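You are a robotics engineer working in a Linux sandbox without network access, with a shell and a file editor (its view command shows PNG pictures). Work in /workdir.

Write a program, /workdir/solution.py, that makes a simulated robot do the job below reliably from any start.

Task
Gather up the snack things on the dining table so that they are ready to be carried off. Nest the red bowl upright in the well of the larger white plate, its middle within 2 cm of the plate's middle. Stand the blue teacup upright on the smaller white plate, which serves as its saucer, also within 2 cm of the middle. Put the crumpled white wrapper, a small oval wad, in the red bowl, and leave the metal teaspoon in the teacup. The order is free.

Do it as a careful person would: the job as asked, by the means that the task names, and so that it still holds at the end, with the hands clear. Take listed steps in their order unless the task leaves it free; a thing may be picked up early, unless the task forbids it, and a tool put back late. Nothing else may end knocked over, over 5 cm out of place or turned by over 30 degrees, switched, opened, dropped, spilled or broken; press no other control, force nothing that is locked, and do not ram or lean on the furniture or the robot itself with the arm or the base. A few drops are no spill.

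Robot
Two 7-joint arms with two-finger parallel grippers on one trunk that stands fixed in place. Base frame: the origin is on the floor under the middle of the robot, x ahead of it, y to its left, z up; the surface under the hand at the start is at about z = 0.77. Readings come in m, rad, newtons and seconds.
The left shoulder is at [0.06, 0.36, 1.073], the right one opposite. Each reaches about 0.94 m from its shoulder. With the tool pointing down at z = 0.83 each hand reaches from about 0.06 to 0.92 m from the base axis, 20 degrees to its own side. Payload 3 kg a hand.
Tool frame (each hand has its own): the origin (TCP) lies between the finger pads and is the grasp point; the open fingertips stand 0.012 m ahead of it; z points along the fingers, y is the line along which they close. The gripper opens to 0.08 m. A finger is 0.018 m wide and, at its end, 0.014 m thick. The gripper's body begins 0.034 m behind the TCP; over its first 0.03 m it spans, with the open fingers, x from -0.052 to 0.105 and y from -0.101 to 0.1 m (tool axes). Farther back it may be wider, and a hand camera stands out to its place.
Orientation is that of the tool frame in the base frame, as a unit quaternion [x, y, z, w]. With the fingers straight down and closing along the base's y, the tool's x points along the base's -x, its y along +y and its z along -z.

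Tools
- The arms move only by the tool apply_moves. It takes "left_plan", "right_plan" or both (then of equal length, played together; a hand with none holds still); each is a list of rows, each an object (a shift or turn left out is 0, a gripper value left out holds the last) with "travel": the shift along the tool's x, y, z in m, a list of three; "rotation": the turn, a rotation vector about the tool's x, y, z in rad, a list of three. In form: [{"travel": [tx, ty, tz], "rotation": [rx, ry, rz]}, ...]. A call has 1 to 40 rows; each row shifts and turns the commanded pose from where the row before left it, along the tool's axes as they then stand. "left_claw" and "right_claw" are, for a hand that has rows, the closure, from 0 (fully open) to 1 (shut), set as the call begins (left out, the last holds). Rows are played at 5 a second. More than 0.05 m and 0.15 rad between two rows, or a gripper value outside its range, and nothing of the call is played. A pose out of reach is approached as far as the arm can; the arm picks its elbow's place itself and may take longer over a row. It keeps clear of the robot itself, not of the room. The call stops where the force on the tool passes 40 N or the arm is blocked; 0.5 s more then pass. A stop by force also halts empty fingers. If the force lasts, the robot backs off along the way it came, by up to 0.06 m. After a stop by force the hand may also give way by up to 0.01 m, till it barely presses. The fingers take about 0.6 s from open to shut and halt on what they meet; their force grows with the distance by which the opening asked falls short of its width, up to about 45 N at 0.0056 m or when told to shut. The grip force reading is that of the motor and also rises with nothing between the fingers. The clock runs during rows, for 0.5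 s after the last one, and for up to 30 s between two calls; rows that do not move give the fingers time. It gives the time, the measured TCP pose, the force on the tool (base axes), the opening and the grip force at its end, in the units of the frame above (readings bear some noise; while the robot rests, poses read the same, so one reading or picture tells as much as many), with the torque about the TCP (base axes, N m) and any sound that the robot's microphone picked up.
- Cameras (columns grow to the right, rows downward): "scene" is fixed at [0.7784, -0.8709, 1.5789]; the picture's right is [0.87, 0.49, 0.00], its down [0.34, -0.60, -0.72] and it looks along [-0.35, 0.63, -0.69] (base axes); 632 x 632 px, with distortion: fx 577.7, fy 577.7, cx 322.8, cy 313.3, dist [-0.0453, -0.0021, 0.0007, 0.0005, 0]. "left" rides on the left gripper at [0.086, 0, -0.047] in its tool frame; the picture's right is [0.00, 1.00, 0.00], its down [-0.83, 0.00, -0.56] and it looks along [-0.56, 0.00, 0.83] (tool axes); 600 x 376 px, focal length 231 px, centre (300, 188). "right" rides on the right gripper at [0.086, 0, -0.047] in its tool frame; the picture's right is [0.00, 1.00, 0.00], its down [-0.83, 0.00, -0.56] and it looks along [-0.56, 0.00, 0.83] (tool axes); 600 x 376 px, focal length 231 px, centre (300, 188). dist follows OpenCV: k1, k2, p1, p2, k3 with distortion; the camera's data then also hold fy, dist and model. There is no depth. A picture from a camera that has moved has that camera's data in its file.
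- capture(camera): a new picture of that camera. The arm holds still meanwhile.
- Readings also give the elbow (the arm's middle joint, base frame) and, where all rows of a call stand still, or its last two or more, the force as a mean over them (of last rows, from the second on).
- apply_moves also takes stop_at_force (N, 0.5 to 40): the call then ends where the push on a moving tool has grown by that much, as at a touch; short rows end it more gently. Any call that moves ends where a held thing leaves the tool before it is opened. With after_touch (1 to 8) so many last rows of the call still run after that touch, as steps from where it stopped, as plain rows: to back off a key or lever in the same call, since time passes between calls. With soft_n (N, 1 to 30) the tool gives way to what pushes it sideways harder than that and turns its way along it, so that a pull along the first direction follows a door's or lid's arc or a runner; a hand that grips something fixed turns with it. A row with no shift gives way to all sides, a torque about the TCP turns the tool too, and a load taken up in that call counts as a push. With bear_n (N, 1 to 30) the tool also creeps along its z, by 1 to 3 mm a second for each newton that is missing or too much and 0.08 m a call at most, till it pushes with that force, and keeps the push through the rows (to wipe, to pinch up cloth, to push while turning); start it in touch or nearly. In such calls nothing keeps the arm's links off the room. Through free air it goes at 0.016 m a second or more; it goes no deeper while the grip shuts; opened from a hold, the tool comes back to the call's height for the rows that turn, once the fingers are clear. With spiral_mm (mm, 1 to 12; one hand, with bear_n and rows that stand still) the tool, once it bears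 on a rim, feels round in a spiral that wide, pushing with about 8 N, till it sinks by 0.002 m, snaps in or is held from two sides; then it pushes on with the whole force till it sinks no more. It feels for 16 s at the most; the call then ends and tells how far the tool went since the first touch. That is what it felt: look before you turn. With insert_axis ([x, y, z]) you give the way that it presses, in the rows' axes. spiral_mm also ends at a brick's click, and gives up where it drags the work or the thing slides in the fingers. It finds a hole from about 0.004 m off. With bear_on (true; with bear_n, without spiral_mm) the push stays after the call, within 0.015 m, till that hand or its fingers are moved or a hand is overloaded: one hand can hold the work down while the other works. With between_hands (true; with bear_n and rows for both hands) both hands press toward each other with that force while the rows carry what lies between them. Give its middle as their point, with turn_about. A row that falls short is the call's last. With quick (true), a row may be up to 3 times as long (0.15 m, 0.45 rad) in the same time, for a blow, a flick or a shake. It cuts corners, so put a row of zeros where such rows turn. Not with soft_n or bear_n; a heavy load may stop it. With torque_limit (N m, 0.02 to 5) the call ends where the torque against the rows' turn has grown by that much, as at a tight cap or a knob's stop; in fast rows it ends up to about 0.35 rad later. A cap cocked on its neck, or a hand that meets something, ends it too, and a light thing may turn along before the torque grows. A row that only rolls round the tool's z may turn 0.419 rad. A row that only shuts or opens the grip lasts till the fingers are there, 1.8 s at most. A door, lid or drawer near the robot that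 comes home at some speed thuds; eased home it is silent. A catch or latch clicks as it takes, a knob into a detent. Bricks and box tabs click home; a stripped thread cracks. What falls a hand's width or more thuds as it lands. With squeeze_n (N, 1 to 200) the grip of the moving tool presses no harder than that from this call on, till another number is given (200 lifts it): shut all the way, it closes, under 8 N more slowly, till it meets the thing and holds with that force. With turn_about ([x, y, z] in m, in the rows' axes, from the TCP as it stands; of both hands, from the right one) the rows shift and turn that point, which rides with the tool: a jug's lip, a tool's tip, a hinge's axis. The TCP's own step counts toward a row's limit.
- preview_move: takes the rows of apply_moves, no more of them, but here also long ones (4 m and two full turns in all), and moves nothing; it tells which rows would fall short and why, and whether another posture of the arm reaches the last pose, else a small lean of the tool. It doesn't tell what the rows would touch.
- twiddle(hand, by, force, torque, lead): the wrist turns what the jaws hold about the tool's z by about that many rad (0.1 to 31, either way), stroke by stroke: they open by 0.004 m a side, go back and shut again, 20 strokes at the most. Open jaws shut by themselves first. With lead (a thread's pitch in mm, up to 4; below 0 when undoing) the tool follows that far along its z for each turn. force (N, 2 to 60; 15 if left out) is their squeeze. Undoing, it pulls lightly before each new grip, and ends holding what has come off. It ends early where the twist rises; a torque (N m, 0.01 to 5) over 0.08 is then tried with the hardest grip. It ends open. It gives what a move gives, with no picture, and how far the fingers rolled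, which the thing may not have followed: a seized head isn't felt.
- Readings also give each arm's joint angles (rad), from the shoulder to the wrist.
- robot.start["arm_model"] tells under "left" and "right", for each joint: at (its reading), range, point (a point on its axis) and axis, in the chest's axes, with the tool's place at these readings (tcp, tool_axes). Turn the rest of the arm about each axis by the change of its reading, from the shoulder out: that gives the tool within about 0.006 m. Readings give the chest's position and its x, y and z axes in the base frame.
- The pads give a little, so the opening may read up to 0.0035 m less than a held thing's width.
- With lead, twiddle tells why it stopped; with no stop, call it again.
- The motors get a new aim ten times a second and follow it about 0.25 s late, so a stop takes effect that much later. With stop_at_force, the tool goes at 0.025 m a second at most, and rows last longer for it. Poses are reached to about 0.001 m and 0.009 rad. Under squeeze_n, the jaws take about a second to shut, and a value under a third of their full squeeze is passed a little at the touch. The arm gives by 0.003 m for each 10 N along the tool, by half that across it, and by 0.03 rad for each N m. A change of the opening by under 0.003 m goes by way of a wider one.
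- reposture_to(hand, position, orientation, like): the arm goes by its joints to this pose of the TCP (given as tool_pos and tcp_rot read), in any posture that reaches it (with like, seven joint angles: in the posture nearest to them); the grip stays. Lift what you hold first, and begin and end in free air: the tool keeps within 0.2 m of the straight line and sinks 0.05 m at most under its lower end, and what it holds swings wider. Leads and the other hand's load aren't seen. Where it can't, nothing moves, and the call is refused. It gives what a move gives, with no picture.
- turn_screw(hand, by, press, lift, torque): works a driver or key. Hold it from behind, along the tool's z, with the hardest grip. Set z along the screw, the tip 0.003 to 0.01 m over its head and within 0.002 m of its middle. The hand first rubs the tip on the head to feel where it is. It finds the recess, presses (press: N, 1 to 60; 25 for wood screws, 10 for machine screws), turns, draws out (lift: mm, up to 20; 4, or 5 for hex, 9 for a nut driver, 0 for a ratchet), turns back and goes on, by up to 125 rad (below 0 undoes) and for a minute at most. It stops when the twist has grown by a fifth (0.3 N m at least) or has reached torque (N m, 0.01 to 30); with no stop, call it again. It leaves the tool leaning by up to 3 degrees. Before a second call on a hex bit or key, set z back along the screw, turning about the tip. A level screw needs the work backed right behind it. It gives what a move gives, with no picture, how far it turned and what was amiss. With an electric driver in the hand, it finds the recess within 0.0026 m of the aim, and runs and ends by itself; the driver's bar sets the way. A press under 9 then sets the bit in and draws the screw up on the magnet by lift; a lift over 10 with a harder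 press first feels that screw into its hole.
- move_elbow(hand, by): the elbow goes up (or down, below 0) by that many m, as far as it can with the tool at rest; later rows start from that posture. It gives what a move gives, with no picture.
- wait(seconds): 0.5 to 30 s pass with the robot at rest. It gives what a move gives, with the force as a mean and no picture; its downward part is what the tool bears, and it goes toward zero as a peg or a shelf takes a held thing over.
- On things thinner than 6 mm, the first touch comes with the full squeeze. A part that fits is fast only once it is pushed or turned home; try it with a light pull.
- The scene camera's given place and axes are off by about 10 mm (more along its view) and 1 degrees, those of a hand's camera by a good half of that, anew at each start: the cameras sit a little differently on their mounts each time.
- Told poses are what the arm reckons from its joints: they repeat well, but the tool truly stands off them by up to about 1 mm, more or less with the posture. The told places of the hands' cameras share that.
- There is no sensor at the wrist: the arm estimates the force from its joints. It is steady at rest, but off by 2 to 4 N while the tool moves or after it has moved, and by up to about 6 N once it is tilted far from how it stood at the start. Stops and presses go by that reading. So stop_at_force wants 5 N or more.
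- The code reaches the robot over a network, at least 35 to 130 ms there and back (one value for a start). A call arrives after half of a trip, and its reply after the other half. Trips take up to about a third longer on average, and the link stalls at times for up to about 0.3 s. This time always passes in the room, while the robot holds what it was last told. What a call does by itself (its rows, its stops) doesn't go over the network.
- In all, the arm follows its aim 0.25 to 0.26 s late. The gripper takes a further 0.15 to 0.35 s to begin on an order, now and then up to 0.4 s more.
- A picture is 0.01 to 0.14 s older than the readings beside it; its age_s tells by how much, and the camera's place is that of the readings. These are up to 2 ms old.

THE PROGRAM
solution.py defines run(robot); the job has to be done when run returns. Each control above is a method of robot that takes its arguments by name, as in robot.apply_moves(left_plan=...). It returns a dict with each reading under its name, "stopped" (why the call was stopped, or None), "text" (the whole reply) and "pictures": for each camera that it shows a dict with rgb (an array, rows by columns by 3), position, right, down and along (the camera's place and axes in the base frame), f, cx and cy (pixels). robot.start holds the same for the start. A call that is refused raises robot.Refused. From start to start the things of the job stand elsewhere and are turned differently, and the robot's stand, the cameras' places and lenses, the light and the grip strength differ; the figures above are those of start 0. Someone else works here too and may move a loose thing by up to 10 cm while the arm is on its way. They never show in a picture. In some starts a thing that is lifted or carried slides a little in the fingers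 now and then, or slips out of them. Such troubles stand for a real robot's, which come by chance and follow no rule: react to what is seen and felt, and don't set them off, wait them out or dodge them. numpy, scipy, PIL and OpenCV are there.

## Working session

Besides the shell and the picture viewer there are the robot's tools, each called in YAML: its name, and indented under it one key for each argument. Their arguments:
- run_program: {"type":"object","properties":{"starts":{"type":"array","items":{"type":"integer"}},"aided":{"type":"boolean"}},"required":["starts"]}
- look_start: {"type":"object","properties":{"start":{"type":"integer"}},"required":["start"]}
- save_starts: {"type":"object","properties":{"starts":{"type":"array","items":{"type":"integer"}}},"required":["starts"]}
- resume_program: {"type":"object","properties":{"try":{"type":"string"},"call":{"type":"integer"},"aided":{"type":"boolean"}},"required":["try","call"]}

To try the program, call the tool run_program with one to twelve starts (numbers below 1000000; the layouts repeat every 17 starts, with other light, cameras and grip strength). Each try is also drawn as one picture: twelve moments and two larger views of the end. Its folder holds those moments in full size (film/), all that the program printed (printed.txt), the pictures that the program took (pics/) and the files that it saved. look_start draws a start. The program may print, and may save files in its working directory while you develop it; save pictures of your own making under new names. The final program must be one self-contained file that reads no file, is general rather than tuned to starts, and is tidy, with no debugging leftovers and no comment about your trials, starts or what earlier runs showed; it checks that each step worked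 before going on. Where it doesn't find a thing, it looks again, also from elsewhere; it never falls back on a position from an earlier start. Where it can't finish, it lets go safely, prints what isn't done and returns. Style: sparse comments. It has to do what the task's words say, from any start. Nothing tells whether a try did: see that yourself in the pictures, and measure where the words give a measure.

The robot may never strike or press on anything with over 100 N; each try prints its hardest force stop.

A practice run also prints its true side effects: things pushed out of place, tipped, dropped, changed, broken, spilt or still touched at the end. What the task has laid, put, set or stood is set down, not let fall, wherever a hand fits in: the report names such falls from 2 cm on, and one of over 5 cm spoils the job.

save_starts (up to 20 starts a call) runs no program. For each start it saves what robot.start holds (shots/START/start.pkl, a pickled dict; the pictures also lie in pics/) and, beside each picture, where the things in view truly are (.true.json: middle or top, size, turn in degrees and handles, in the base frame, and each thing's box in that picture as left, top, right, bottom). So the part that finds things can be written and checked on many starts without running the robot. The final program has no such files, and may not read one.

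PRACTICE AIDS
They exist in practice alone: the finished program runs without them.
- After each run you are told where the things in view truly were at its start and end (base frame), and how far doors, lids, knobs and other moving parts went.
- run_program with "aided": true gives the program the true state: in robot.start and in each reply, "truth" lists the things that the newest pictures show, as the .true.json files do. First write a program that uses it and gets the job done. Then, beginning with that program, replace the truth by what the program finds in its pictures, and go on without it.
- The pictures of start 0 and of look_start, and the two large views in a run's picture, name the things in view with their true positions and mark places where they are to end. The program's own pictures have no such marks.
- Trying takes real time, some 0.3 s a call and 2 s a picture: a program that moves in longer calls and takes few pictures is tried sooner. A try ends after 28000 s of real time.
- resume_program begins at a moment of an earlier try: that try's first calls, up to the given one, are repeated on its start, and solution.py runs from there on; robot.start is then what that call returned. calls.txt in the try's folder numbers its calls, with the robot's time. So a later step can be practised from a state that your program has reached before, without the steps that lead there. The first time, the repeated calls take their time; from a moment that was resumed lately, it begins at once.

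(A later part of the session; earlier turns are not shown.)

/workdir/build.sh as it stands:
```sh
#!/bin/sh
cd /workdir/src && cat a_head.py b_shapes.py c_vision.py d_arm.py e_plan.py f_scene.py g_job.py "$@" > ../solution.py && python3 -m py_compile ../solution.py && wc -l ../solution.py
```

View /workdir/runs/024_start3011/film.png

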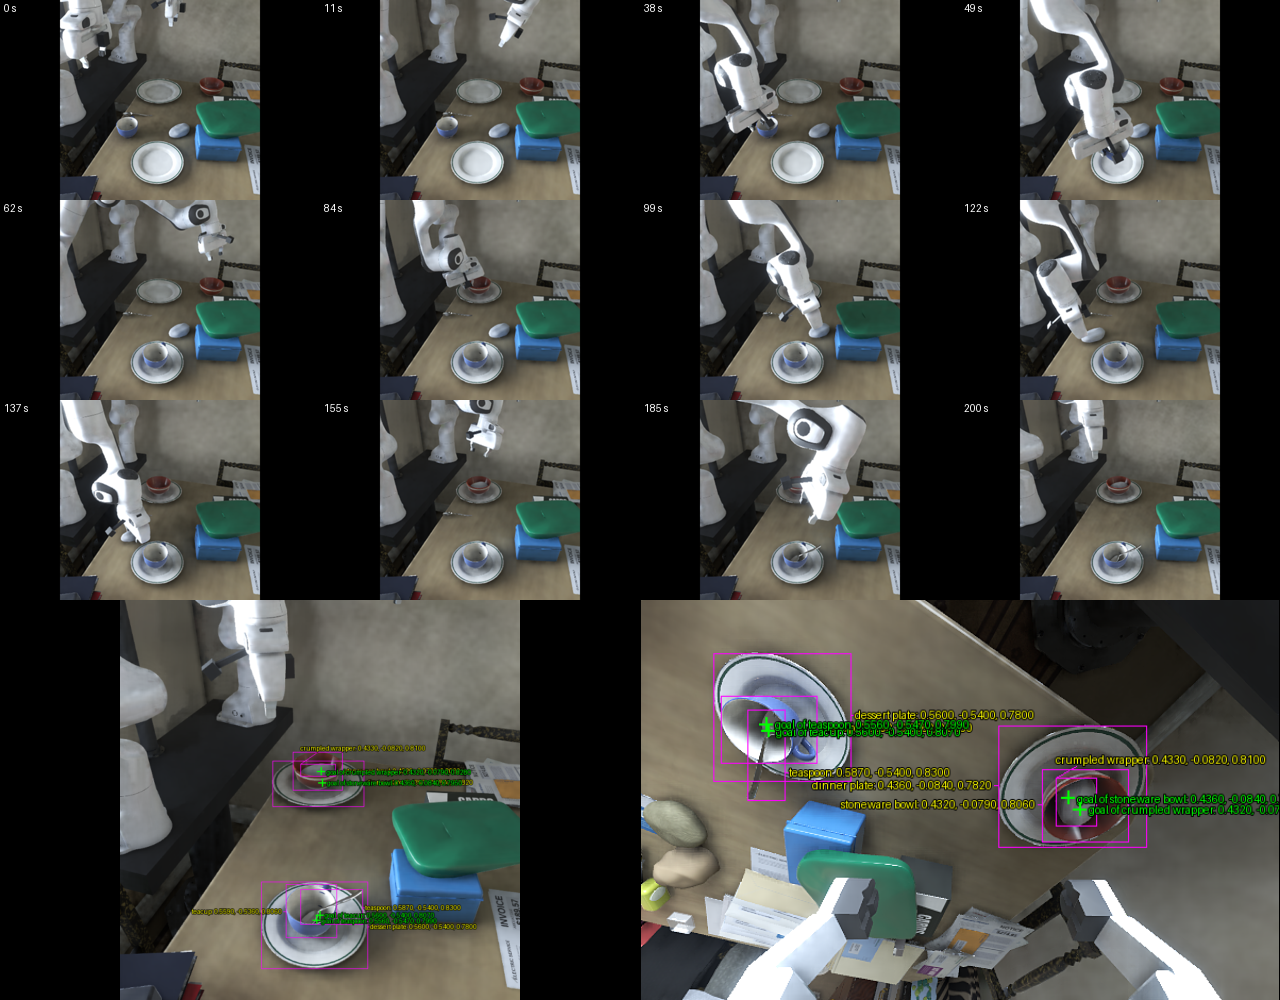

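run_program:
  starts: [3012,3013,3014,3015,3016,41017,52018,63019,74020,85021,96022,107023]
  aided: false

```text
start 3012: the program ran to its end; ended at 216 s after 163 calls; force stops 0; side effects: none; picture: runs/025_start3012/film.png
truly, at the start (base frame, m): stoneware bowl middle [0.71, 0.0, 0.801], turned 0.0 degrees; dinner plate middle [0.45, 0.008, 0.782], turned 90.0 degrees; teacup middle [0.352, -0.371, 0.801], turned 90.0 degrees; dessert plate middle [0.56, -0.54, 0.78], turned 0.0 degrees; crumpled wrapper middle [0.639, -0.277, 0.785], turned -140.0 degrees; teaspoon middle [0.441, -0.27, 0.777], turned 172.0 degrees; card file box middle [0.759, -0.419, 0.812], turned 12.0 degrees; padded mailer middle [0.813, -0.309, 0.871], turned 25.0 degrees; glasses case middle [0.35, -0.812, 0.839], turned 19.0 degrees
truly, at the end (base frame, m): stoneware bowl middle [0.449, 0.014, 0.806], turned 5.0 degrees; dinner plate middle [0.45, 0.008, 0.782], turned 90.0 degrees; teacup middle [0.563, -0.531, 0.806], turned 87.0 degrees; dessert plate middle [0.56, -0.54, 0.78], turned 0.0 degrees; crumpled wrapper middle [0.449, 0.016, 0.81], turned -146.0 degrees; teaspoon middle [0.595, -0.539, 0.83], turned 178.0 degrees
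wrapper: a move was stopped in row 4 (right hand): the held thing left the tool
spoon: a move was stopped in row 8 (right hand): the held thing left the tool
Done: cup on the saucer
Done: bowl on the plate
Done: wrapper in the bowl
Done: spoon in the cup

start 3013: the program ran to its end; ended at 171 s after 128 calls; force stops 0; side effects: none; picture: runs/025_start3013/film.png
truly, at the start (base frame, m): stoneware bowl middle [0.66, -0.05, 0.801], turned 0.0 degrees; dinner plate middle [0.412, -0.078, 0.782], turned 170.0 degrees; teacup middle [0.34, -0.488, 0.801], turned 90.0 degrees; dessert plate middle [0.51, -0.59, 0.78], turned 0.0 degrees; crumpled wrapper middle [0.517, -0.348, 0.785], turned -2.0 degrees; teaspoon middle [0.398, -0.286, 0.777], turned 2.0 degrees; card file box middle [0.709, -0.469, 0.812], turned 12.0 degrees; padded mailer middle [0.763, -0.359, 0.871], turned 25.0 degrees
truly, at the end (base frame, m): stoneware bowl middle [0.41, -0.075, 0.806], turned 2.0 degrees; dinner plate middle [0.412, -0.078, 0.782], turned 170.0 degrees; teacup middle [0.516, -0.582, 0.806], turned 70.0 degrees; dessert plate middle [0.51, -0.59, 0.78], turned 0.0 degrees; crumpled wrapper middle [0.408, -0.08, 0.811], turned -9.0 degrees; teaspoon middle [0.48, -0.592, 0.83], turned 0.0 degrees; padded mailer middle [0.763, -0.359, 0.871], turned 25.0 degrees; card file box middle [0.709, -0.469, 0.812], turned 12.0 degrees
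Done: cup on the saucer
Done: bowl on the plate
Done: wrapper in the bowl
Done: spoon in the cup

start 3014: the program ran to its end; ended at 169 s after 126 calls; force stops 0; side effects: none; picture: runs/025_start3014/film.png
truly, at the start (base frame, m): stoneware bowl middle [0.71, 0.0, 0.801], turned 0.0 degrees; dinner plate middle [0.486, 0.001, 0.782], turned -176.0 degrees; teacup middle [0.399, -0.417, 0.801], turned 90.0 degrees; dessert plate middle [0.56, -0.54, 0.78], turned 0.0 degrees; crumpled wrapper middle [0.63, -0.284, 0.785], turned -28.0 degrees; teaspoon middle [0.426, -0.277, 0.777], turned 118.0 degrees; glasses case middle [0.35, -0.812, 0.839], turned 19.0 degrees; card file box middle [0.759, -0.419, 0.812], turned 12.0 degrees
truly, at the end (base frame, m): stoneware bowl middle [0.482, 0.007, 0.806], turned 10.0 degrees; dinner plate middle [0.486, 0.001, 0.782], turned -176.0 degrees; teacup middle [0.559, -0.536, 0.806], turned 76.0 degrees; dessert plate middle [0.56, -0.54, 0.78], turned 0.0 degrees; crumpled wrapper middle [0.48, 0.005, 0.81], turned -35.0 degrees; teaspoon middle [0.574, -0.577, 0.831], turned 120.0 degrees
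Done: cup on the saucer
Done: bowl on the plate
Done: wrapper in the bowl
Done: spoon in the cup

start 3015: the program ran to its end; ended at 209 s after 153 calls; force stops 0; side effects: none; picture: runs/025_start3015/film.png
truly, at the start (base frame, m): stoneware bowl middle [0.66, -0.05, 0.801], turned 0.0 degrees; dinner plate middle [0.362, -0.074, 0.782], turned -179.0 degrees; teacup middle [0.34, -0.488, 0.801], turned 90.0 degrees; dessert plate middle [0.51, -0.59, 0.78], turned 0.0 degrees; crumpled wrapper middle [0.568, -0.206, 0.785], turned -64.0 degrees; teaspoon middle [0.529, -0.311, 0.777], turned -166.0 degrees; card file box middle [0.709, -0.469, 0.812], turned 12.0 degrees; padded mailer middle [0.763, -0.359, 0.871], turned 25.0 degrees; glasses case middle [0.3, -0.862, 0.839], turned 19.0 degrees; holiday card box middle [0.764, -0.252, 0.814], turned 12.0 degrees
truly, at the end (base frame, m): stoneware bowl middle [0.362, -0.074, 0.806], turned 2.0 degrees; dinner plate middle [0.362, -0.074, 0.782], turned -179.0 degrees; teacup middle [0.514, -0.582, 0.806], turned 89.0 degrees; dessert plate middle [0.51, -0.59, 0.78], turned 0.0 degrees; crumpled wrapper middle [0.361, -0.072, 0.811], turned -37.0 degrees; teaspoon middle [0.547, -0.586, 0.83], turned -165.0 degrees; padded mailer middle [0.763, -0.359, 0.871], turned 25.0 degrees; card file box middle [0.709, -0.469, 0.812], turned 12.0 degrees
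cup: the cup is not where it was
Done: cup on the saucer
Done: bowl on the plate
Done: wrapper in the bowl
Done: spoon in the cup

start 3016: the program ran to its end; ended at 177 s after 128 calls; force stops 0; side effects: none; picture: runs/025_start3016/film.png
truly, at the start (base frame, m): stoneware bowl middle [0.71, -0.05, 0.801], turned 0.0 degrees; dinner plate middle [0.465, -0.091, 0.782], turned -78.0 degrees; teacup middle [0.39, -0.488, 0.801], turned 90.0 degrees; dessert plate middle [0.56, -0.59, 0.78], turned 0.0 degrees; crumpled wrapper middle [0.6, -0.299, 0.785], turned -16.0 degrees; teaspoon middle [0.398, -0.298, 0.777], turned -167.0 degrees; glasses case middle [0.35, -0.862, 0.839], turned 19.0 degrees
truly, at the end (base frame, m): stoneware bowl middle [0.462, -0.087, 0.806], turned 8.0 degrees; dinner plate middle [0.465, -0.091, 0.782], turned -78.0 degrees; teacup middle [0.557, -0.585, 0.806], turned 92.0 degrees; dessert plate middle [0.56, -0.59, 0.78], turned 0.0 degrees; crumpled wrapper middle [0.46, -0.09, 0.813], turned -12.0 degrees; teaspoon middle [0.589, -0.591, 0.829], turned -166.0 degrees
Done: cup on the saucer
Done: bowl on the plate
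Done: wrapper in the bowl
Done: spoon in the cup

start 41017: the program ran to its end; ended at 195 s after 144 calls; force stops 0; side effects: none; picture: runs/025_start41017/film.png
truly, at the start (base frame, m): stoneware bowl middle [0.71, 0.0, 0.801], turned 0.0 degrees; dinner plate middle [0.457, -0.023, 0.782], turned 23.0 degrees; teacup middle [0.363, -0.433, 0.801], turned 90.0 degrees; dessert plate middle [0.56, -0.54, 0.78], turned 0.0 degrees; crumpled wrapper middle [0.56, -0.274, 0.785], turned -171.0 degrees; teaspoon middle [0.4, -0.248, 0.777], turned 14.0 degrees; glasses case middle [0.35, -0.812, 0.839], turned 19.0 degrees; card file box middle [0.759, -0.419, 0.812], turned 12.0 degrees; padded mailer middle [0.813, -0.309, 0.871], turned 25.0 degrees
truly, at the end (base frame, m): stoneware bowl middle [0.453, -0.017, 0.806], turned 8.0 degrees; dinner plate middle [0.457, -0.023, 0.782], turned 23.0 degrees; teacup middle [0.566, -0.533, 0.806], turned 75.0 degrees; dessert plate middle [0.56, -0.54, 0.78], turned 0.0 degrees; crumpled wrapper middle [0.456, -0.015, 0.811], turned -177.0 degrees; teaspoon middle [0.53, -0.554, 0.831], turned 15.0 degrees
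wrapper: a move was stopped in row 3 (right hand): the held thing left the tool
Done: cup on the saucer
Done: bowl on the plate
Done: wrapper in the bowl
Done: spoon in the cup

start 52018: the program ran to its end; ended at 208 s after 155 calls; force stops 0; side effects: none; picture: runs/025_start52018/film.png
truly, at the start (base frame, m): stoneware bowl middle [0.71, 0.0, 0.801], turned 0.0 degrees; dinner plate middle [0.478, -0.03, 0.782], turned -179.0 degrees; teacup middle [0.398, -0.353, 0.801], turned 90.0 degrees; dessert plate middle [0.56, -0.54, 0.78], turned 0.0 degrees; crumpled wrapper middle [0.529, -0.379, 0.785], turned -158.0 degrees; teaspoon middle [0.527, -0.252, 0.777], turned -166.0 degrees; padded mailer middle [0.813, -0.309, 0.871], turned 25.0 degrees; card file box middle [0.759, -0.419, 0.812], turned 12.0 degrees
truly, at the end (base frame, m): stoneware bowl middle [0.473, -0.024, 0.806], turned 5.0 degrees; dinner plate middle [0.477, -0.031, 0.782], turned -180.0 degrees; teacup middle [0.566, -0.532, 0.806], turned 73.0 degrees; dessert plate middle [0.56, -0.54, 0.78], turned 0.0 degrees; crumpled wrapper middle [0.472, -0.02, 0.81], turned -148.0 degrees; teaspoon middle [0.592, -0.533, 0.829], turned -167.0 degrees
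spoon: the spoon is not where it was
Done: cup on the saucer
Done: bowl on the plate
Done: wrapper in the bowl
Done: spoon in the cup

start 63019: the program ran to its end; ended at 173 s after 128 calls; force stops 0; side effects: none; picture: runs/025_start63019/film.png
truly, at the start (base frame, m): stoneware bowl middle [0.66, -0.05, 0.801], turned 0.0 degrees; dinner plate middle [0.411, -0.105, 0.782], turned -160.0 degrees; teacup middle [0.34, -0.488, 0.801], turned 90.0 degrees; dessert plate middle [0.51, -0.59, 0.78], turned 0.0 degrees; crumpled wrapper middle [0.538, -0.372, 0.785], turned -4.0 degrees; teaspoon middle [0.338, -0.356, 0.777], turned -47.0 degrees
truly, at the end (base frame, m): stoneware bowl middle [0.412, -0.105, 0.806], turned 2.0 degrees; dinner plate middle [0.411, -0.105, 0.782], turned -160.0 degrees; teacup middle [0.518, -0.584, 0.806], turned 72.0 degrees; dessert plate middle [0.51, -0.59, 0.78], turned 0.0 degrees; crumpled wrapper middle [0.411, -0.108, 0.81], turned -6.0 degrees; teaspoon middle [0.494, -0.571, 0.829], turned -50.0 degrees; padded mailer middle [0.763, -0.359, 0.871], turned 25.0 degrees; card file box middle [0.709, -0.469, 0.812], turned 12.0 degrees
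Done: cup on the saucer
Done: bowl on the plate
Done: wrapper in the bowl
Done: spoon in the cup

start 74020: the program ran to its end; ended at 175 s after 127 calls; force stops 0; side effects: none; picture: runs/025_start74020/film.png
truly, at the start (base frame, m): stoneware bowl middle [0.71, 0.0, 0.801], turned 0.0 degrees; dinner plate middle [0.436, -0.084, 0.782], turned 169.0 degrees; teacup middle [0.401, -0.421, 0.801], turned 90.0 degrees; dessert plate middle [0.56, -0.54, 0.78], turned 0.0 degrees; crumpled wrapper middle [0.605, -0.361, 0.785], turned 51.0 degrees; teaspoon middle [0.393, -0.303, 0.777], turned -164.0 degrees; glasses case middle [0.35, -0.812, 0.839], turned 19.0 degrees; card file box middle [0.759, -0.419, 0.812], turned 12.0 degrees; file folder middle [0.329, -0.853, 0.812], turned 12.0 degrees
truly, at the end (base frame, m): stoneware bowl middle [0.433, -0.078, 0.806], turned 6.0 degrees; dinner plate middle [0.436, -0.084, 0.782], turned 169.0 degrees; teacup middle [0.559, -0.537, 0.806], turned 75.0 degrees; dessert plate middle [0.56, -0.54, 0.78], turned 0.0 degrees; crumpled wrapper middle [0.436, -0.086, 0.815], turned 61.0 degrees; teaspoon middle [0.588, -0.541, 0.83], turned -166.0 degrees
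Done: cup on the saucer
Done: bowl on the plate
Done: wrapper in the bowl
Done: spoon in the cup

start 85021: the program ran to its end; ended at 170 s after 128 calls; force stops 0; side effects: none; picture: runs/025_start85021/film.png
truly, at the start (base frame, m): stoneware bowl middle [0.66, -0.05, 0.801], turned 0.0 degrees; dinner plate middle [0.412, -0.078, 0.782], turned 170.0 degrees; teacup middle [0.34, -0.488, 0.801], turned 90.0 degrees; dessert plate middle [0.51, -0.59, 0.78], turned 0.0 degrees; crumpled wrapper middle [0.517, -0.348, 0.785], turned -2.0 degrees; teaspoon middle [0.398, -0.286, 0.777], turned 2.0 degrees; holiday card box middle [0.764, -0.252, 0.814], turned 12.0 degrees; card file box middle [0.709, -0.469, 0.812], turned 12.0 degrees; padded mailer middle [0.763, -0.359, 0.871], turned 25.0 degrees
truly, at the end (base frame, m): stoneware bowl middle [0.412, -0.078, 0.806], turned 1.0 degrees; dinner plate middle [0.412, -0.078, 0.782], turned 170.0 degrees; teacup middle [0.516, -0.583, 0.806], turned 74.0 degrees; dessert plate middle [0.51, -0.59, 0.78], turned 0.0 degrees; crumpled wrapper middle [0.411, -0.08, 0.81], turned -7.0 degrees; teaspoon middle [0.481, -0.593, 0.829], turned -1.0 degrees; padded mailer middle [0.763, -0.359, 0.871], turned 25.0 degrees; card file box middle [0.709, -0.469, 0.812], turned 12.0 degrees
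Done: cup on the saucer
Done: bowl on the plate
Done: wrapper in the bowl
Done: spoon in the cup

start 96022: the program ran to its end; ended at 207 s after 145 calls; force stops 0; side effects: none; picture: runs/025_start96022/film.png
truly, at the start (base frame, m): stoneware bowl middle [0.66, -0.05, 0.801], turned 0.0 degrees; dinner plate middle [0.362, -0.074, 0.782], turned -179.0 degrees; teacup middle [0.34, -0.488, 0.801], turned 90.0 degrees; dessert plate middle [0.51, -0.59, 0.78], turned 0.0 degrees; crumpled wrapper middle [0.568, -0.206, 0.785], turned -64.0 degrees; teaspoon middle [0.529, -0.311, 0.777], turned -166.0 degrees; glasses case middle [0.3, -0.862, 0.839], turned 19.0 degrees
truly, at the end (base frame, m): stoneware bowl middle [0.361, -0.073, 0.806], turned 2.0 degrees; dinner plate middle [0.362, -0.074, 0.782], turned -179.0 degrees; teacup middle [0.517, -0.582, 0.806], turned 74.0 degrees; dessert plate middle [0.51, -0.59, 0.78], turned 0.0 degrees; crumpled wrapper middle [0.359, -0.075, 0.81], turned -43.0 degrees; teaspoon middle [0.543, -0.584, 0.829], turned -165.0 degrees; padded mailer middle [0.763, -0.359, 0.871], turned 25.0 degrees; card file box middle [0.709, -0.469, 0.812], turned 12.0 degrees
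Done: cup on the saucer
Done: bowl on the plate
Done: wrapper in the bowl
Done: spoon in the cup

start 107023: the program ran to its end; ended at 182 s after 137 calls; force stops 0; side effects: none; picture: runs/025_start107023/film.png
truly, at the start (base frame, m): stoneware bowl middle [0.66, 0.0, 0.801], turned 0.0 degrees; dinner plate middle [0.451, -0.02, 0.782], turned 3.0 degrees; teacup middle [0.34, -0.438, 0.801], turned 90.0 degrees; dessert plate middle [0.51, -0.54, 0.78], turned 0.0 degrees; crumpled wrapper middle [0.551, -0.279, 0.785], turned 168.0 degrees; teaspoon middle [0.316, -0.241, 0.777], turned 52.0 degrees; glasses case middle [0.3, -0.812, 0.839], turned 19.0 degrees
truly, at the end (base frame, m): stoneware bowl middle [0.452, -0.02, 0.806], turned -1.0 degrees; dinner plate middle [0.451, -0.02, 0.782], turned 3.0 degrees; teacup middle [0.514, -0.533, 0.806], turned 76.0 degrees; dessert plate middle [0.51, -0.54, 0.78], turned 0.0 degrees; crumpled wrapper middle [0.453, -0.017, 0.81], turned 170.0 degrees; teaspoon middle [0.509, -0.577, 0.831], turned 89.0 degrees; padded mailer middle [0.763, -0.309, 0.871], turned 25.0 degrees; card file box middle [0.709, -0.419, 0.812], turned 12.0 degrees
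bowl: the bowl is not where it was
Done: cup on the saucer
Done: bowl on the plate
Done: wrapper in the bowl
Done: spoon in the cup
```

View /workdir/runs/025_start52018/film.png

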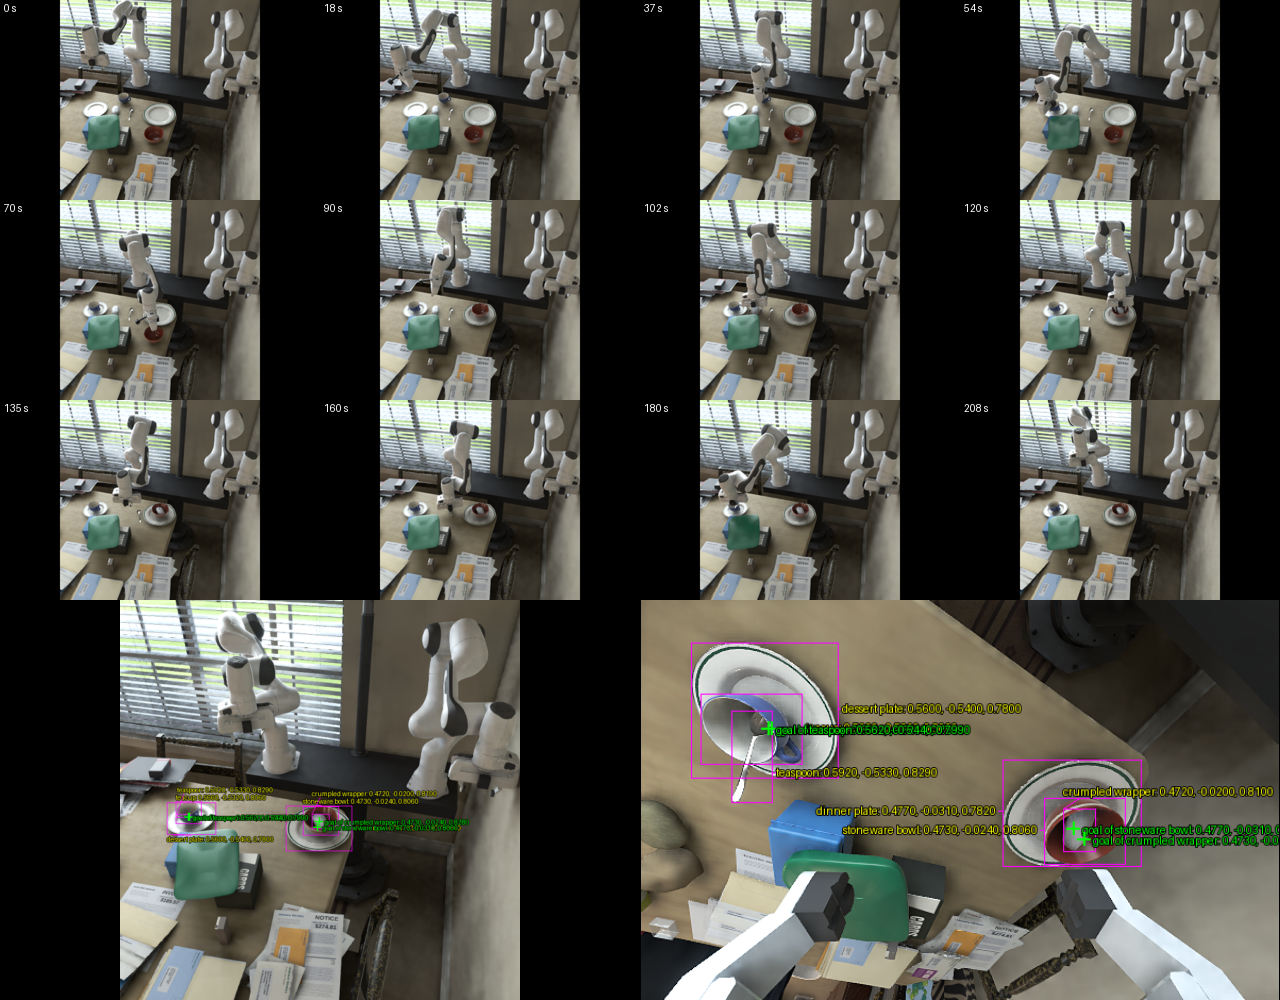

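```bash
cd /workdir; cat runs/025_start52018/printed.txt; grep -v preview runs/025_start52018/calls.txt | sed -n '72,140p' | awk '{printf "%s:%s:%s ", $1,$2,substr($4,1,3)}'; echo; ls runs/025_start52018/pics/*right.png | xargs -n1 basename | tr '\n' ' '
```

```text
spoon: the spoon is not where it was
Done: cup on the saucer
Done: bowl on the plate
Done: wrapper in the bowl
Done: spoon in the cup
92:130.8:app 93:130.8:cap 94:132.5:app 95:132.6:cap 96:134.8:app 98:136.5:app 99:136.6:cap 101:139.2:app 102:139.2:cap 104:145.5:app 105:145.6:cap 106:146.8:app 107:146.9:cap 108:150.5:app 109:152.3:app 110:154.0:app 112:156.8:app 113:160.2:app 114:161.8:app 115:163.3:app 117:164.8:app 118:164.9:cap 120:167.5:app 121:167.6:cap 122:169.1:app 123:169.2:cap 124:173.0:app 125:174.5:app 126:176.3:app 128:176.5:cap 129:179.7:app 130:179.7:cap 131:181.3:app 132:181.4:cap 133:183.6:app 134:186.4:app 135:186.5:cap 136:188.1:app 137:189.7:app 139:192.1:app 140:192.2:cap 142:193.9:app 143:194.0:cap 145:198.0:app 146:198.1:cap 148:199.8:app 149:199.9:cap 151:204.0:app 152:204.1:cap 153:207.0:app 154:207.1:cap 155:208.1:app 
000_right.png 003_right.png 007_right.png 010_right.png 014_right.png 017_right.png 021_right.png 025_right.png 028_right.png 031_right.png 037_right.png 040_right.png 042_right.png 048_right.png 052_right.png 055_right.png 057_right.png 063_right.png 066_right.png 068_right.png 074_right.png 078_right.png 082_right.png 084_right.png 092_right.png 095_right.png 097_right.png 100_right.png 105_right.png 109_right.png 112_right.png 114_right.png 119_right.png 122_right.png 126_right.png 128_right.png 141_right.png 144_right.png 147_right.png 152_right.png 155_right.png 157_right.png 160_right.png 166_right.png 169_right.png 172_right.png 176_right.png 179_right.png 181_right.png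 
```

```bash
cd /workdir && python3 - <<'E'
from PIL import Image, ImageDraw
n=['052','055','057','063','066','074','109','112','119','122','126','128']
im=Image.new('RGB',(1200,3*188))
for i,k in enumerate(n):
    p=Image.open(f'runs/025_start52018/pics/{k}_right.png').resize((300,188)); ImageDraw.Draw(p).text((4,4),k,fill=(255,255,0)); im.paste(p,((i%4)*300,(i//4)*188))
im.save('v.png')
E
```

```text
(no output)
```

View /workdir/v.png

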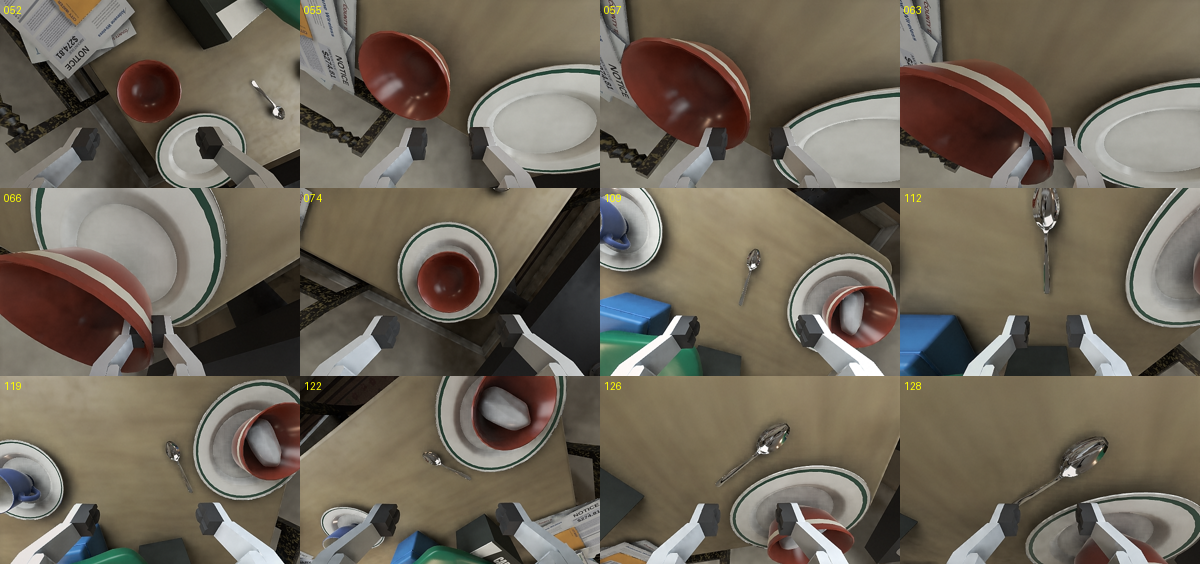

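run_program:
  starts: [200001,213579,246802,271828,314159,333331,377777,404041,455553,499999,512345,561234]
  aided: false

```text
start 200001: the program ran to its end; ended at 177 s after 138 calls; force stops 0; side effects: none; picture: runs/026_start200001/film.png
truly, at the start (base frame, m): stoneware bowl middle [0.71, 0.0, 0.801], turned 0.0 degrees; dinner plate middle [0.457, -0.023, 0.782], turned 23.0 degrees; teacup middle [0.363, -0.433, 0.801], turned 90.0 degrees; dessert plate middle [0.56, -0.54, 0.78], turned 0.0 degrees; crumpled wrapper middle [0.56, -0.274, 0.785], turned -171.0 degrees; teaspoon middle [0.4, -0.248, 0.777], turned 14.0 degrees
truly, at the end (base frame, m): stoneware bowl middle [0.453, -0.019, 0.806], turned 6.0 degrees; dinner plate middle [0.457, -0.023, 0.782], turned 23.0 degrees; teacup middle [0.563, -0.534, 0.806], turned 75.0 degrees; dessert plate middle [0.56, -0.54, 0.78], turned 0.0 degrees; crumpled wrapper middle [0.455, -0.02, 0.814], turned -170.0 degrees; teaspoon middle [0.527, -0.553, 0.831], turned 15.0 degrees
bowl: the bowl is not where it was
Done: cup on the saucer
Done: bowl on the plate
Done: wrapper in the bowl
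Done: spoon in the cup

start 213579: the program ran to its end; ended at 171 s after 128 calls; force stops 0; side effects: none; picture: runs/026_start213579/film.png
truly, at the start (base frame, m): stoneware bowl middle [0.66, 0.0, 0.801], turned 0.0 degrees; dinner plate middle [0.451, -0.02, 0.782], turned 3.0 degrees; teacup middle [0.34, -0.438, 0.801], turned 90.0 degrees; dessert plate middle [0.51, -0.54, 0.78], turned 0.0 degrees; crumpled wrapper middle [0.551, -0.279, 0.785], turned 168.0 degrees; teaspoon middle [0.316, -0.241, 0.777], turned 52.0 degrees; card file box middle [0.709, -0.419, 0.812], turned 12.0 degrees; padded mailer middle [0.763, -0.309, 0.871], turned 25.0 degrees
truly, at the end (base frame, m): stoneware bowl middle [0.451, -0.019, 0.806], turned 2.0 degrees; dinner plate middle [0.451, -0.02, 0.782], turned 3.0 degrees; teacup middle [0.515, -0.533, 0.806], turned 68.0 degrees; dessert plate middle [0.51, -0.54, 0.78], turned 0.0 degrees; crumpled wrapper middle [0.453, -0.017, 0.811], turned 169.0 degrees; teaspoon middle [0.51, -0.576, 0.829], turned 91.0 degrees; padded mailer middle [0.763, -0.309, 0.871], turned 25.0 degrees; card file box middle [0.709, -0.419, 0.812], turned 12.0 degrees
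Done: cup on the saucer
Done: bowl on the plate
Done: wrapper in the bowl
Done: spoon in the cup

start 246802: the program ran to its end; ended at 177 s after 128 calls; force stops 0; side effects: none; picture: runs/026_start246802/film.png
truly, at the start (base frame, m): stoneware bowl middle [0.71, 0.0, 0.801], turned 0.0 degrees; dinner plate middle [0.457, -0.023, 0.782], turned 23.0 degrees; teacup middle [0.363, -0.433, 0.801], turned 90.0 degrees; dessert plate middle [0.56, -0.54, 0.78], turned 0.0 degrees; crumpled wrapper middle [0.56, -0.274, 0.785], turned -171.0 degrees; teaspoon middle [0.4, -0.248, 0.777], turned 14.0 degrees; card file box middle [0.759, -0.419, 0.812], turned 12.0 degrees; padded mailer middle [0.813, -0.309, 0.871], turned 25.0 degrees; glasses case middle [0.35, -0.812, 0.839], turned 19.0 degrees; holiday card box middle [0.814, -0.202, 0.814], turned 12.0 degrees
truly, at the end (base frame, m): stoneware bowl middle [0.455, -0.02, 0.806], turned 4.0 degrees; dinner plate middle [0.457, -0.023, 0.782], turned 23.0 degrees; teacup middle [0.566, -0.534, 0.806], turned 75.0 degrees; dessert plate middle [0.56, -0.54, 0.78], turned 0.0 degrees; crumpled wrapper middle [0.458, -0.017, 0.811], turned 175.0 degrees; teaspoon middle [0.533, -0.554, 0.829], turned 16.0 degrees
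Done: cup on the saucer
Done: bowl on the plate
Done: wrapper in the bowl
Done: spoon in the cup

start 271828: the program ran to its end; ended at 196 s after 140 calls; force stops 0; side effects: none; picture: runs/026_start271828/film.png
truly, at the start (base frame, m): stoneware bowl middle [0.71, 0.0, 0.801], turned 0.0 degrees; dinner plate middle [0.478, -0.03, 0.782], turned -179.0 degrees; teacup middle [0.398, -0.353, 0.801], turned 90.0 degrees; dessert plate middle [0.56, -0.54, 0.78], turned 0.0 degrees; crumpled wrapper middle [0.529, -0.379, 0.785], turned -158.0 degrees; teaspoon middle [0.527, -0.252, 0.777], turned -166.0 degrees; card file box middle [0.759, -0.419, 0.812], turned 12.0 degrees; padded mailer middle [0.813, -0.309, 0.871], turned 25.0 degrees
truly, at the end (base frame, m): stoneware bowl middle [0.473, -0.028, 0.806], turned 6.0 degrees; dinner plate middle [0.478, -0.03, 0.782], turned -179.0 degrees; teacup middle [0.558, -0.538, 0.806], turned 91.0 degrees; dessert plate middle [0.56, -0.54, 0.78], turned 0.0 degrees; crumpled wrapper middle [0.467, -0.025, 0.812], turned -117.0 degrees; teaspoon middle [0.58, -0.572, 0.829], turned 135.0 degrees
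cup: the cup is not where it was
Done: cup on the saucer
Done: bowl on the plate
Done: wrapper in the bowl
Done: spoon in the cup

start 314159: the program ran to its end; ended at 169 s after 137 calls; force stops 0; side effects: none; picture: runs/026_start314159/film.png
truly, at the start (base frame, m): stoneware bowl middle [0.71, 0.0, 0.801], turned 0.0 degrees; dinner plate middle [0.48, -0.07, 0.782], turned 0.0 degrees; teacup middle [0.408, -0.435, 0.801], turned 90.0 degrees; dessert plate middle [0.56, -0.54, 0.78], turned 0.0 degrees; crumpled wrapper middle [0.56, -0.344, 0.785], turned 54.0 degrees; teaspoon middle [0.403, -0.284, 0.777], turned -101.0 degrees; glasses case middle [0.35, -0.812, 0.839], turned 19.0 degrees; file folder middle [0.329, -0.853, 0.812], turned 12.0 degrees
truly, at the end (base frame, m): stoneware bowl middle [0.479, -0.067, 0.806], turned 4.0 degrees; dinner plate middle [0.48, -0.07, 0.782], turned 0.0 degrees; teacup middle [0.559, -0.536, 0.806], turned 91.0 degrees; dessert plate middle [0.56, -0.54, 0.78], turned 0.0 degrees; crumpled wrapper middle [0.48, -0.07, 0.811], turned 68.0 degrees; teaspoon middle [0.56, -0.516, 0.829], turned -93.0 degrees
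spoon: the spoon is not where it was
Done: cup on the saucer
Done: bowl on the plate
Done: wrapper in the bowl
Done: spoon in the cup

start 333331: the program ran to its end; ended at 165 s after 133 calls; force stops 0; side effects: none; picture: runs/026_start333331/film.png
truly, at the start (base frame, m): stoneware bowl middle [0.71, 0.0, 0.801], turned 0.0 degrees; dinner plate middle [0.48, -0.07, 0.782], turned 0.0 degrees; teacup middle [0.39, -0.438, 0.801], turned 90.0 degrees; dessert plate middle [0.56, -0.54, 0.78], turned 0.0 degrees; crumpled wrapper middle [0.574, -0.349, 0.785], turned 0.0 degrees; teaspoon middle [0.443, -0.257, 0.777], turned -19.0 degrees; glasses case middle [0.35, -0.812, 0.839], turned 19.0 degrees
truly, at the end (base frame, m): stoneware bowl middle [0.476, -0.064, 0.806], turned 9.0 degrees; dinner plate middle [0.48, -0.07, 0.782], turned 0.0 degrees; teacup middle [0.559, -0.534, 0.806], turned 83.0 degrees; dessert plate middle [0.56, -0.54, 0.78], turned 0.0 degrees; crumpled wrapper middle [0.475, -0.067, 0.81], turned -1.0 degrees; teaspoon middle [0.527, -0.537, 0.829], turned -16.0 degrees
cup: the cup is not where it was
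Done: cup on the saucer
Done: bowl on the plate
Done: wrapper in the bowl
Done: spoon in the cup

start 377777: the program ran to its end; ended at 202 s after 158 calls; force stops 0; side effects: none; picture: runs/026_start377777/film.png
truly, at the start (base frame, m): stoneware bowl middle [0.71, 0.0, 0.801], turned 0.0 degrees; dinner plate middle [0.45, 0.008, 0.782], turned 90.0 degrees; teacup middle [0.352, -0.371, 0.801], turned 90.0 degrees; dessert plate middle [0.56, -0.54, 0.78], turned 0.0 degrees; crumpled wrapper middle [0.639, -0.277, 0.785], turned -140.0 degrees; teaspoon middle [0.441, -0.27, 0.777], turned 172.0 degrees; glasses case middle [0.35, -0.812, 0.839], turned 19.0 degrees
truly, at the end (base frame, m): stoneware bowl middle [0.447, 0.014, 0.806], turned 10.0 degrees; dinner plate middle [0.45, 0.008, 0.782], turned 90.0 degrees; teacup middle [0.565, -0.533, 0.806], turned 74.0 degrees; dessert plate middle [0.56, -0.54, 0.78], turned 0.0 degrees; crumpled wrapper middle [0.446, 0.016, 0.81], turned -143.0 degrees; teaspoon middle [0.595, -0.544, 0.83], turned 179.0 degrees
wrapper: a move was stopped in row 4 (right hand): the held thing left the tool
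wrapper: a move was stopped in row 4 (right hand): the held thing left the tool
spoon: the spoon is not where it was
Done: cup on the saucer
Done: bowl on the plate
Done: wrapper in the bowl
Done: spoon in the cup

start 404041: the program ran to its end; ended at 161 s after 127 calls; force stops 0; side effects: none; picture: runs/026_start404041/film.png
truly, at the start (base frame, m): stoneware bowl middle [0.71, 0.0, 0.801], turned 0.0 degrees; dinner plate middle [0.436, -0.084, 0.782], turned 169.0 degrees; teacup middle [0.401, -0.421, 0.801], turned 90.0 degrees; dessert plate middle [0.56, -0.54, 0.78], turned 0.0 degrees; crumpled wrapper middle [0.605, -0.361, 0.785], turned 51.0 degrees; teaspoon middle [0.393, -0.303, 0.777], turned -164.0 degrees
truly, at the end (base frame, m): stoneware bowl middle [0.435, -0.082, 0.806], turned 3.0 degrees; dinner plate middle [0.436, -0.084, 0.782], turned 169.0 degrees; teacup middle [0.56, -0.538, 0.806], turned 74.0 degrees; dessert plate middle [0.56, -0.54, 0.78], turned 0.0 degrees; crumpled wrapper middle [0.436, -0.092, 0.813], turned 61.0 degrees; teaspoon middle [0.588, -0.542, 0.83], turned -165.0 degrees
Done: cup on the saucer
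Done: bowl on the plate
Done: wrapper in the bowl
Done: spoon in the cup

start 455553: the program ran to its end; ended at 178 s after 137 calls; force stops 0; side effects: none; picture: runs/026_start455553/film.png
truly, at the start (base frame, m): stoneware bowl middle [0.66, -0.05, 0.801], turned 0.0 degrees; dinner plate middle [0.412, -0.078, 0.782], turned 170.0 degrees; teacup middle [0.34, -0.488, 0.801], turned 90.0 degrees; dessert plate middle [0.51, -0.59, 0.78], turned 0.0 degrees; crumpled wrapper middle [0.517, -0.348, 0.785], turned -2.0 degrees; teaspoon middle [0.398, -0.286, 0.777], turned 2.0 degrees; padded mailer middle [0.763, -0.359, 0.871], turned 25.0 degrees; card file box middle [0.709, -0.469, 0.812], turned 12.0 degrees
truly, at the end (base frame, m): stoneware bowl middle [0.412, -0.077, 0.806], turned 0.0 degrees; dinner plate middle [0.412, -0.078, 0.782], turned 170.0 degrees; teacup middle [0.516, -0.585, 0.806], turned 74.0 degrees; dessert plate middle [0.51, -0.59, 0.78], turned 0.0 degrees; crumpled wrapper middle [0.411, -0.079, 0.811], turned -5.0 degrees; teaspoon middle [0.48, -0.595, 0.83], turned 0.0 degrees; padded mailer middle [0.763, -0.359, 0.871], turned 25.0 degrees; card file box middle [0.709, -0.469, 0.812], turned 12.0 degrees
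bowl: the bowl is not where it was
Done: cup on the saucer
Done: bowl on the plate
Done: wrapper in the bowl
Done: spoon in the cup

start 499999: the program ran to its end; ended at 166 s after 128 calls; force stops 0; side effects: none; picture: runs/026_start499999/film.png
truly, at the start (base frame, m): stoneware bowl middle [0.71, 0.0, 0.801], turned 0.0 degrees; dinner plate middle [0.48, -0.07, 0.782], turned 0.0 degrees; teacup middle [0.39, -0.438, 0.801], turned 90.0 degrees; dessert plate middle [0.56, -0.54, 0.78], turned 0.0 degrees; crumpled wrapper middle [0.574, -0.349, 0.785], turned 0.0 degrees; teaspoon middle [0.443, -0.257, 0.777], turned -19.0 degrees; holiday card box middle [0.814, -0.202, 0.814], turned 12.0 degrees; padded mailer middle [0.813, -0.309, 0.871], turned 25.0 degrees; stapled statement middle [0.974, 0.066, 0.777], turned 89.0 degrees; stapled statement middle [0.986, 0.073, 0.783], turned 101.0 degrees; small envelope middle [0.997, 0.037, 0.786], turned 10.0 degrees; catalog middle [0.989, 0.068, 0.78], turned 71.0 degrees
truly, at the end (base frame, m): stoneware bowl middle [0.477, -0.064, 0.806], turned 6.0 degrees; dinner plate middle [0.48, -0.07, 0.782], turned 0.0 degrees; teacup middle [0.56, -0.536, 0.806], turned 76.0 degrees; dessert plate middle [0.56, -0.54, 0.78], turned 0.0 degrees; crumpled wrapper middle [0.476, -0.067, 0.81], turned -3.0 degrees; teaspoon middle [0.525, -0.541, 0.83], turned -16.0 degrees
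Done: cup on the saucer
Done: bowl on the plate
Done: wrapper in the bowl
Done: spoon in the cup

start 512345: the program ran to its end; ended at 187 s after 148 calls; force stops 0; side effects: none; picture: runs/026_start512345/film.png
truly, at the start (base frame, m): stoneware bowl middle [0.71, 0.0, 0.801], turned 0.0 degrees; dinner plate middle [0.48, -0.07, 0.782], turned 0.0 degrees; teacup middle [0.408, -0.435, 0.801], turned 90.0 degrees; dessert plate middle [0.56, -0.54, 0.78], turned 0.0 degrees; crumpled wrapper middle [0.56, -0.344, 0.785], turned 54.0 degrees; teaspoon middle [0.403, -0.284, 0.777], turned -101.0 degrees; glasses case middle [0.35, -0.812, 0.839], turned 19.0 degrees; file folder middle [0.329, -0.853, 0.812], turned 12.0 degrees; file folder middle [0.34, -0.883, 0.801], turned 4.0 degrees
truly, at the end (base frame, m): stoneware bowl middle [0.478, -0.065, 0.806], turned 8.0 degrees; dinner plate middle [0.48, -0.07, 0.782], turned 0.0 degrees; teacup middle [0.556, -0.533, 0.806], turned 92.0 degrees; dessert plate middle [0.56, -0.54, 0.78], turned 0.0 degrees; crumpled wrapper middle [0.48, -0.067, 0.81], turned 72.0 degrees; teaspoon middle [0.565, -0.515, 0.83], turned -107.0 degrees
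wrapper: a move was stopped in row 9 (right hand): the held thing left the tool
Done: cup on the saucer
Done: bowl on the plate
Done: wrapper in the bowl
Done: spoon in the cup

start 561234: the program ran to its end; ended at 199 s after 153 calls; force stops 0; side effects: none; picture: runs/026_start561234/film.png
truly, at the start (base frame, m): stoneware bowl middle [0.71, 0.0, 0.801], turned 0.0 degrees; dinner plate middle [0.457, -0.023, 0.782], turned 23.0 degrees; teacup middle [0.363, -0.433, 0.801], turned 90.0 degrees; dessert plate middle [0.56, -0.54, 0.78], turned 0.0 degrees; crumpled wrapper middle [0.56, -0.274, 0.785], turned -171.0 degrees; teaspoon middle [0.4, -0.248, 0.777], turned 14.0 degrees
truly, at the end (base frame, m): stoneware bowl middle [0.455, -0.017, 0.806], turned 7.0 degrees; dinner plate middle [0.457, -0.023, 0.782], turned 23.0 degrees; teacup middle [0.562, -0.531, 0.806], turned 90.0 degrees; dessert plate middle [0.56, -0.54, 0.78], turned 0.0 degrees; crumpled wrapper middle [0.454, -0.015, 0.81], turned -145.0 degrees; teaspoon middle [0.532, -0.551, 0.829], turned 16.0 degrees
cup: the cup is not where it was
wrapper: a move was stopped in row 6 (right hand): the held thing left the tool
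Done: cup on the saucer
Done: bowl on the plate
Done: wrapper in the bowl
Done: spoon in the cup
```

```bash
cd /workdir && cmp solution.py ok_024.py && ./build.sh dev2.py
```

```text
1555 ../solution.py
```

run_program:
  starts: [3012,41017,377777,512345,561234]
  aided: true

```text
start 3012: the program ran to its end; ended at 198 s after 143 calls; force stops 0; side effects: none; picture: runs/027_start3012/film.png
truly, at the start (base frame, m): stoneware bowl middle [0.71, 0.0, 0.801], turned 0.0 degrees; dinner plate middle [0.45, 0.008, 0.782], turned 90.0 degrees; teacup middle [0.352, -0.371, 0.801], turned 90.0 degrees; dessert plate middle [0.56, -0.54, 0.78], turned 0.0 degrees; crumpled wrapper middle [0.639, -0.277, 0.785], turned -140.0 degrees; teaspoon middle [0.441, -0.27, 0.777], turned 172.0 degrees; card file box middle [0.759, -0.419, 0.812], turned 12.0 degrees; padded mailer middle [0.813, -0.309, 0.871], turned 25.0 degrees; glasses case middle [0.35, -0.812, 0.839], turned 19.0 degrees
truly, at the end (base frame, m): stoneware bowl middle [0.449, 0.013, 0.806], turned 4.0 degrees; dinner plate middle [0.45, 0.008, 0.782], turned 90.0 degrees; teacup middle [0.563, -0.532, 0.806], turned 88.0 degrees; dessert plate middle [0.56, -0.54, 0.78], turned 0.0 degrees; crumpled wrapper middle [0.448, 0.015, 0.81], turned -149.0 degrees; teaspoon middle [0.599, -0.552, 0.832], turned 164.0 degrees
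wrapper: a move was stopped in row 4 (right hand): the held thing left the tool

start 41017: the program ran to its end; ended at 174 s after 128 calls; force stops 0; side effects: none; picture: runs/027_start41017/film.png
truly, at the start (base frame, m): stoneware bowl middle [0.71, 0.0, 0.801], turned 0.0 degrees; dinner plate middle [0.457, -0.023, 0.782], turned 23.0 degrees; teacup middle [0.363, -0.433, 0.801], turned 90.0 degrees; dessert plate middle [0.56, -0.54, 0.78], turned 0.0 degrees; crumpled wrapper middle [0.56, -0.274, 0.785], turned -171.0 degrees; teaspoon middle [0.4, -0.248, 0.777], turned 14.0 degrees; glasses case middle [0.35, -0.812, 0.839], turned 19.0 degrees; card file box middle [0.759, -0.419, 0.812], turned 12.0 degrees; padded mailer middle [0.813, -0.309, 0.871], turned 25.0 degrees
truly, at the end (base frame, m): stoneware bowl middle [0.453, -0.018, 0.806], turned 8.0 degrees; dinner plate middle [0.457, -0.023, 0.782], turned 23.0 degrees; teacup middle [0.566, -0.533, 0.806], turned 74.0 degrees; dessert plate middle [0.56, -0.54, 0.78], turned 0.0 degrees; crumpled wrapper middle [0.455, -0.018, 0.81], turned -176.0 degrees; teaspoon middle [0.53, -0.553, 0.83], turned 15.0 degrees

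start 377777: the program ran to its end; ended at 206 s after 147 calls; force stops 0; side effects: none; picture: runs/027_start377777/film.png
truly, at the start (base frame, m): stoneware bowl middle [0.71, 0.0, 0.801], turned 0.0 degrees; dinner plate middle [0.45, 0.008, 0.782], turned 90.0 degrees; teacup middle [0.352, -0.371, 0.801], turned 90.0 degrees; dessert plate middle [0.56, -0.54, 0.78], turned 0.0 degrees; crumpled wrapper middle [0.639, -0.277, 0.785], turned -140.0 degrees; teaspoon middle [0.441, -0.27, 0.777], turned 172.0 degrees; glasses case middle [0.35, -0.812, 0.839], turned 19.0 degrees
truly, at the end (base frame, m): stoneware bowl middle [0.447, 0.013, 0.806], turned 9.0 degrees; dinner plate middle [0.45, 0.008, 0.782], turned 90.0 degrees; teacup middle [0.563, -0.533, 0.806], turned 89.0 degrees; dessert plate middle [0.56, -0.54, 0.78], turned 0.0 degrees; crumpled wrapper middle [0.448, 0.016, 0.81], turned -179.0 degrees; teaspoon middle [0.595, -0.552, 0.83], turned 165.0 degrees
wrapper: a move was stopped in row 4 (right hand): the held thing left the tool

start 512345: the program ran to its end; ended at 173 s after 128 calls; force stops 0; side effects: none; picture: runs/027_start512345/film.png
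truly, at the start (base frame, m): stoneware bowl middle [0.71, 0.0, 0.801], turned 0.0 degrees; dinner plate middle [0.48, -0.07, 0.782], turned 0.0 degrees; teacup middle [0.408, -0.435, 0.801], turned 90.0 degrees; dessert plate middle [0.56, -0.54, 0.78], turned 0.0 degrees; crumpled wrapper middle [0.56, -0.344, 0.785], turned 54.0 degrees; teaspoon middle [0.403, -0.284, 0.777], turned -101.0 degrees; glasses case middle [0.35, -0.812, 0.839], turned 19.0 degrees; file folder middle [0.329, -0.853, 0.812], turned 12.0 degrees; file folder middle [0.34, -0.883, 0.801], turned 4.0 degrees
truly, at the end (base frame, m): stoneware bowl middle [0.478, -0.067, 0.806], turned 4.0 degrees; dinner plate middle [0.48, -0.07, 0.782], turned 0.0 degrees; teacup middle [0.558, -0.536, 0.806], turned 91.0 degrees; dessert plate middle [0.56, -0.54, 0.78], turned 0.0 degrees; crumpled wrapper middle [0.48, -0.068, 0.81], turned 66.0 degrees; teaspoon middle [0.567, -0.518, 0.83], turned -106.0 degrees

start 561234: the program ran to its end; ended at 175 s after 127 calls; force stops 0; side effects: none; picture: runs/027_start561234/film.png
truly, at the start (base frame, m): stoneware bowl middle [0.71, 0.0, 0.801], turned 0.0 degrees; dinner plate middle [0.457, -0.023, 0.782], turned 23.0 degrees; teacup middle [0.363, -0.433, 0.801], turned 90.0 degrees; dessert plate middle [0.56, -0.54, 0.78], turned 0.0 degrees; crumpled wrapper middle [0.56, -0.274, 0.785], turned -171.0 degrees; teaspoon middle [0.4, -0.248, 0.777], turned 14.0 degrees
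truly, at the end (base frame, m): stoneware bowl middle [0.454, -0.018, 0.806], turned 9.0 degrees; dinner plate middle [0.457, -0.023, 0.782], turned 23.0 degrees; teacup middle [0.565, -0.532, 0.806], turned 73.0 degrees; dessert plate middle [0.56, -0.54, 0.78], turned 0.0 degrees; crumpled wrapper middle [0.455, -0.015, 0.81], turned -179.0 degrees; teaspoon middle [0.53, -0.551, 0.83], turned 15.0 degrees
```

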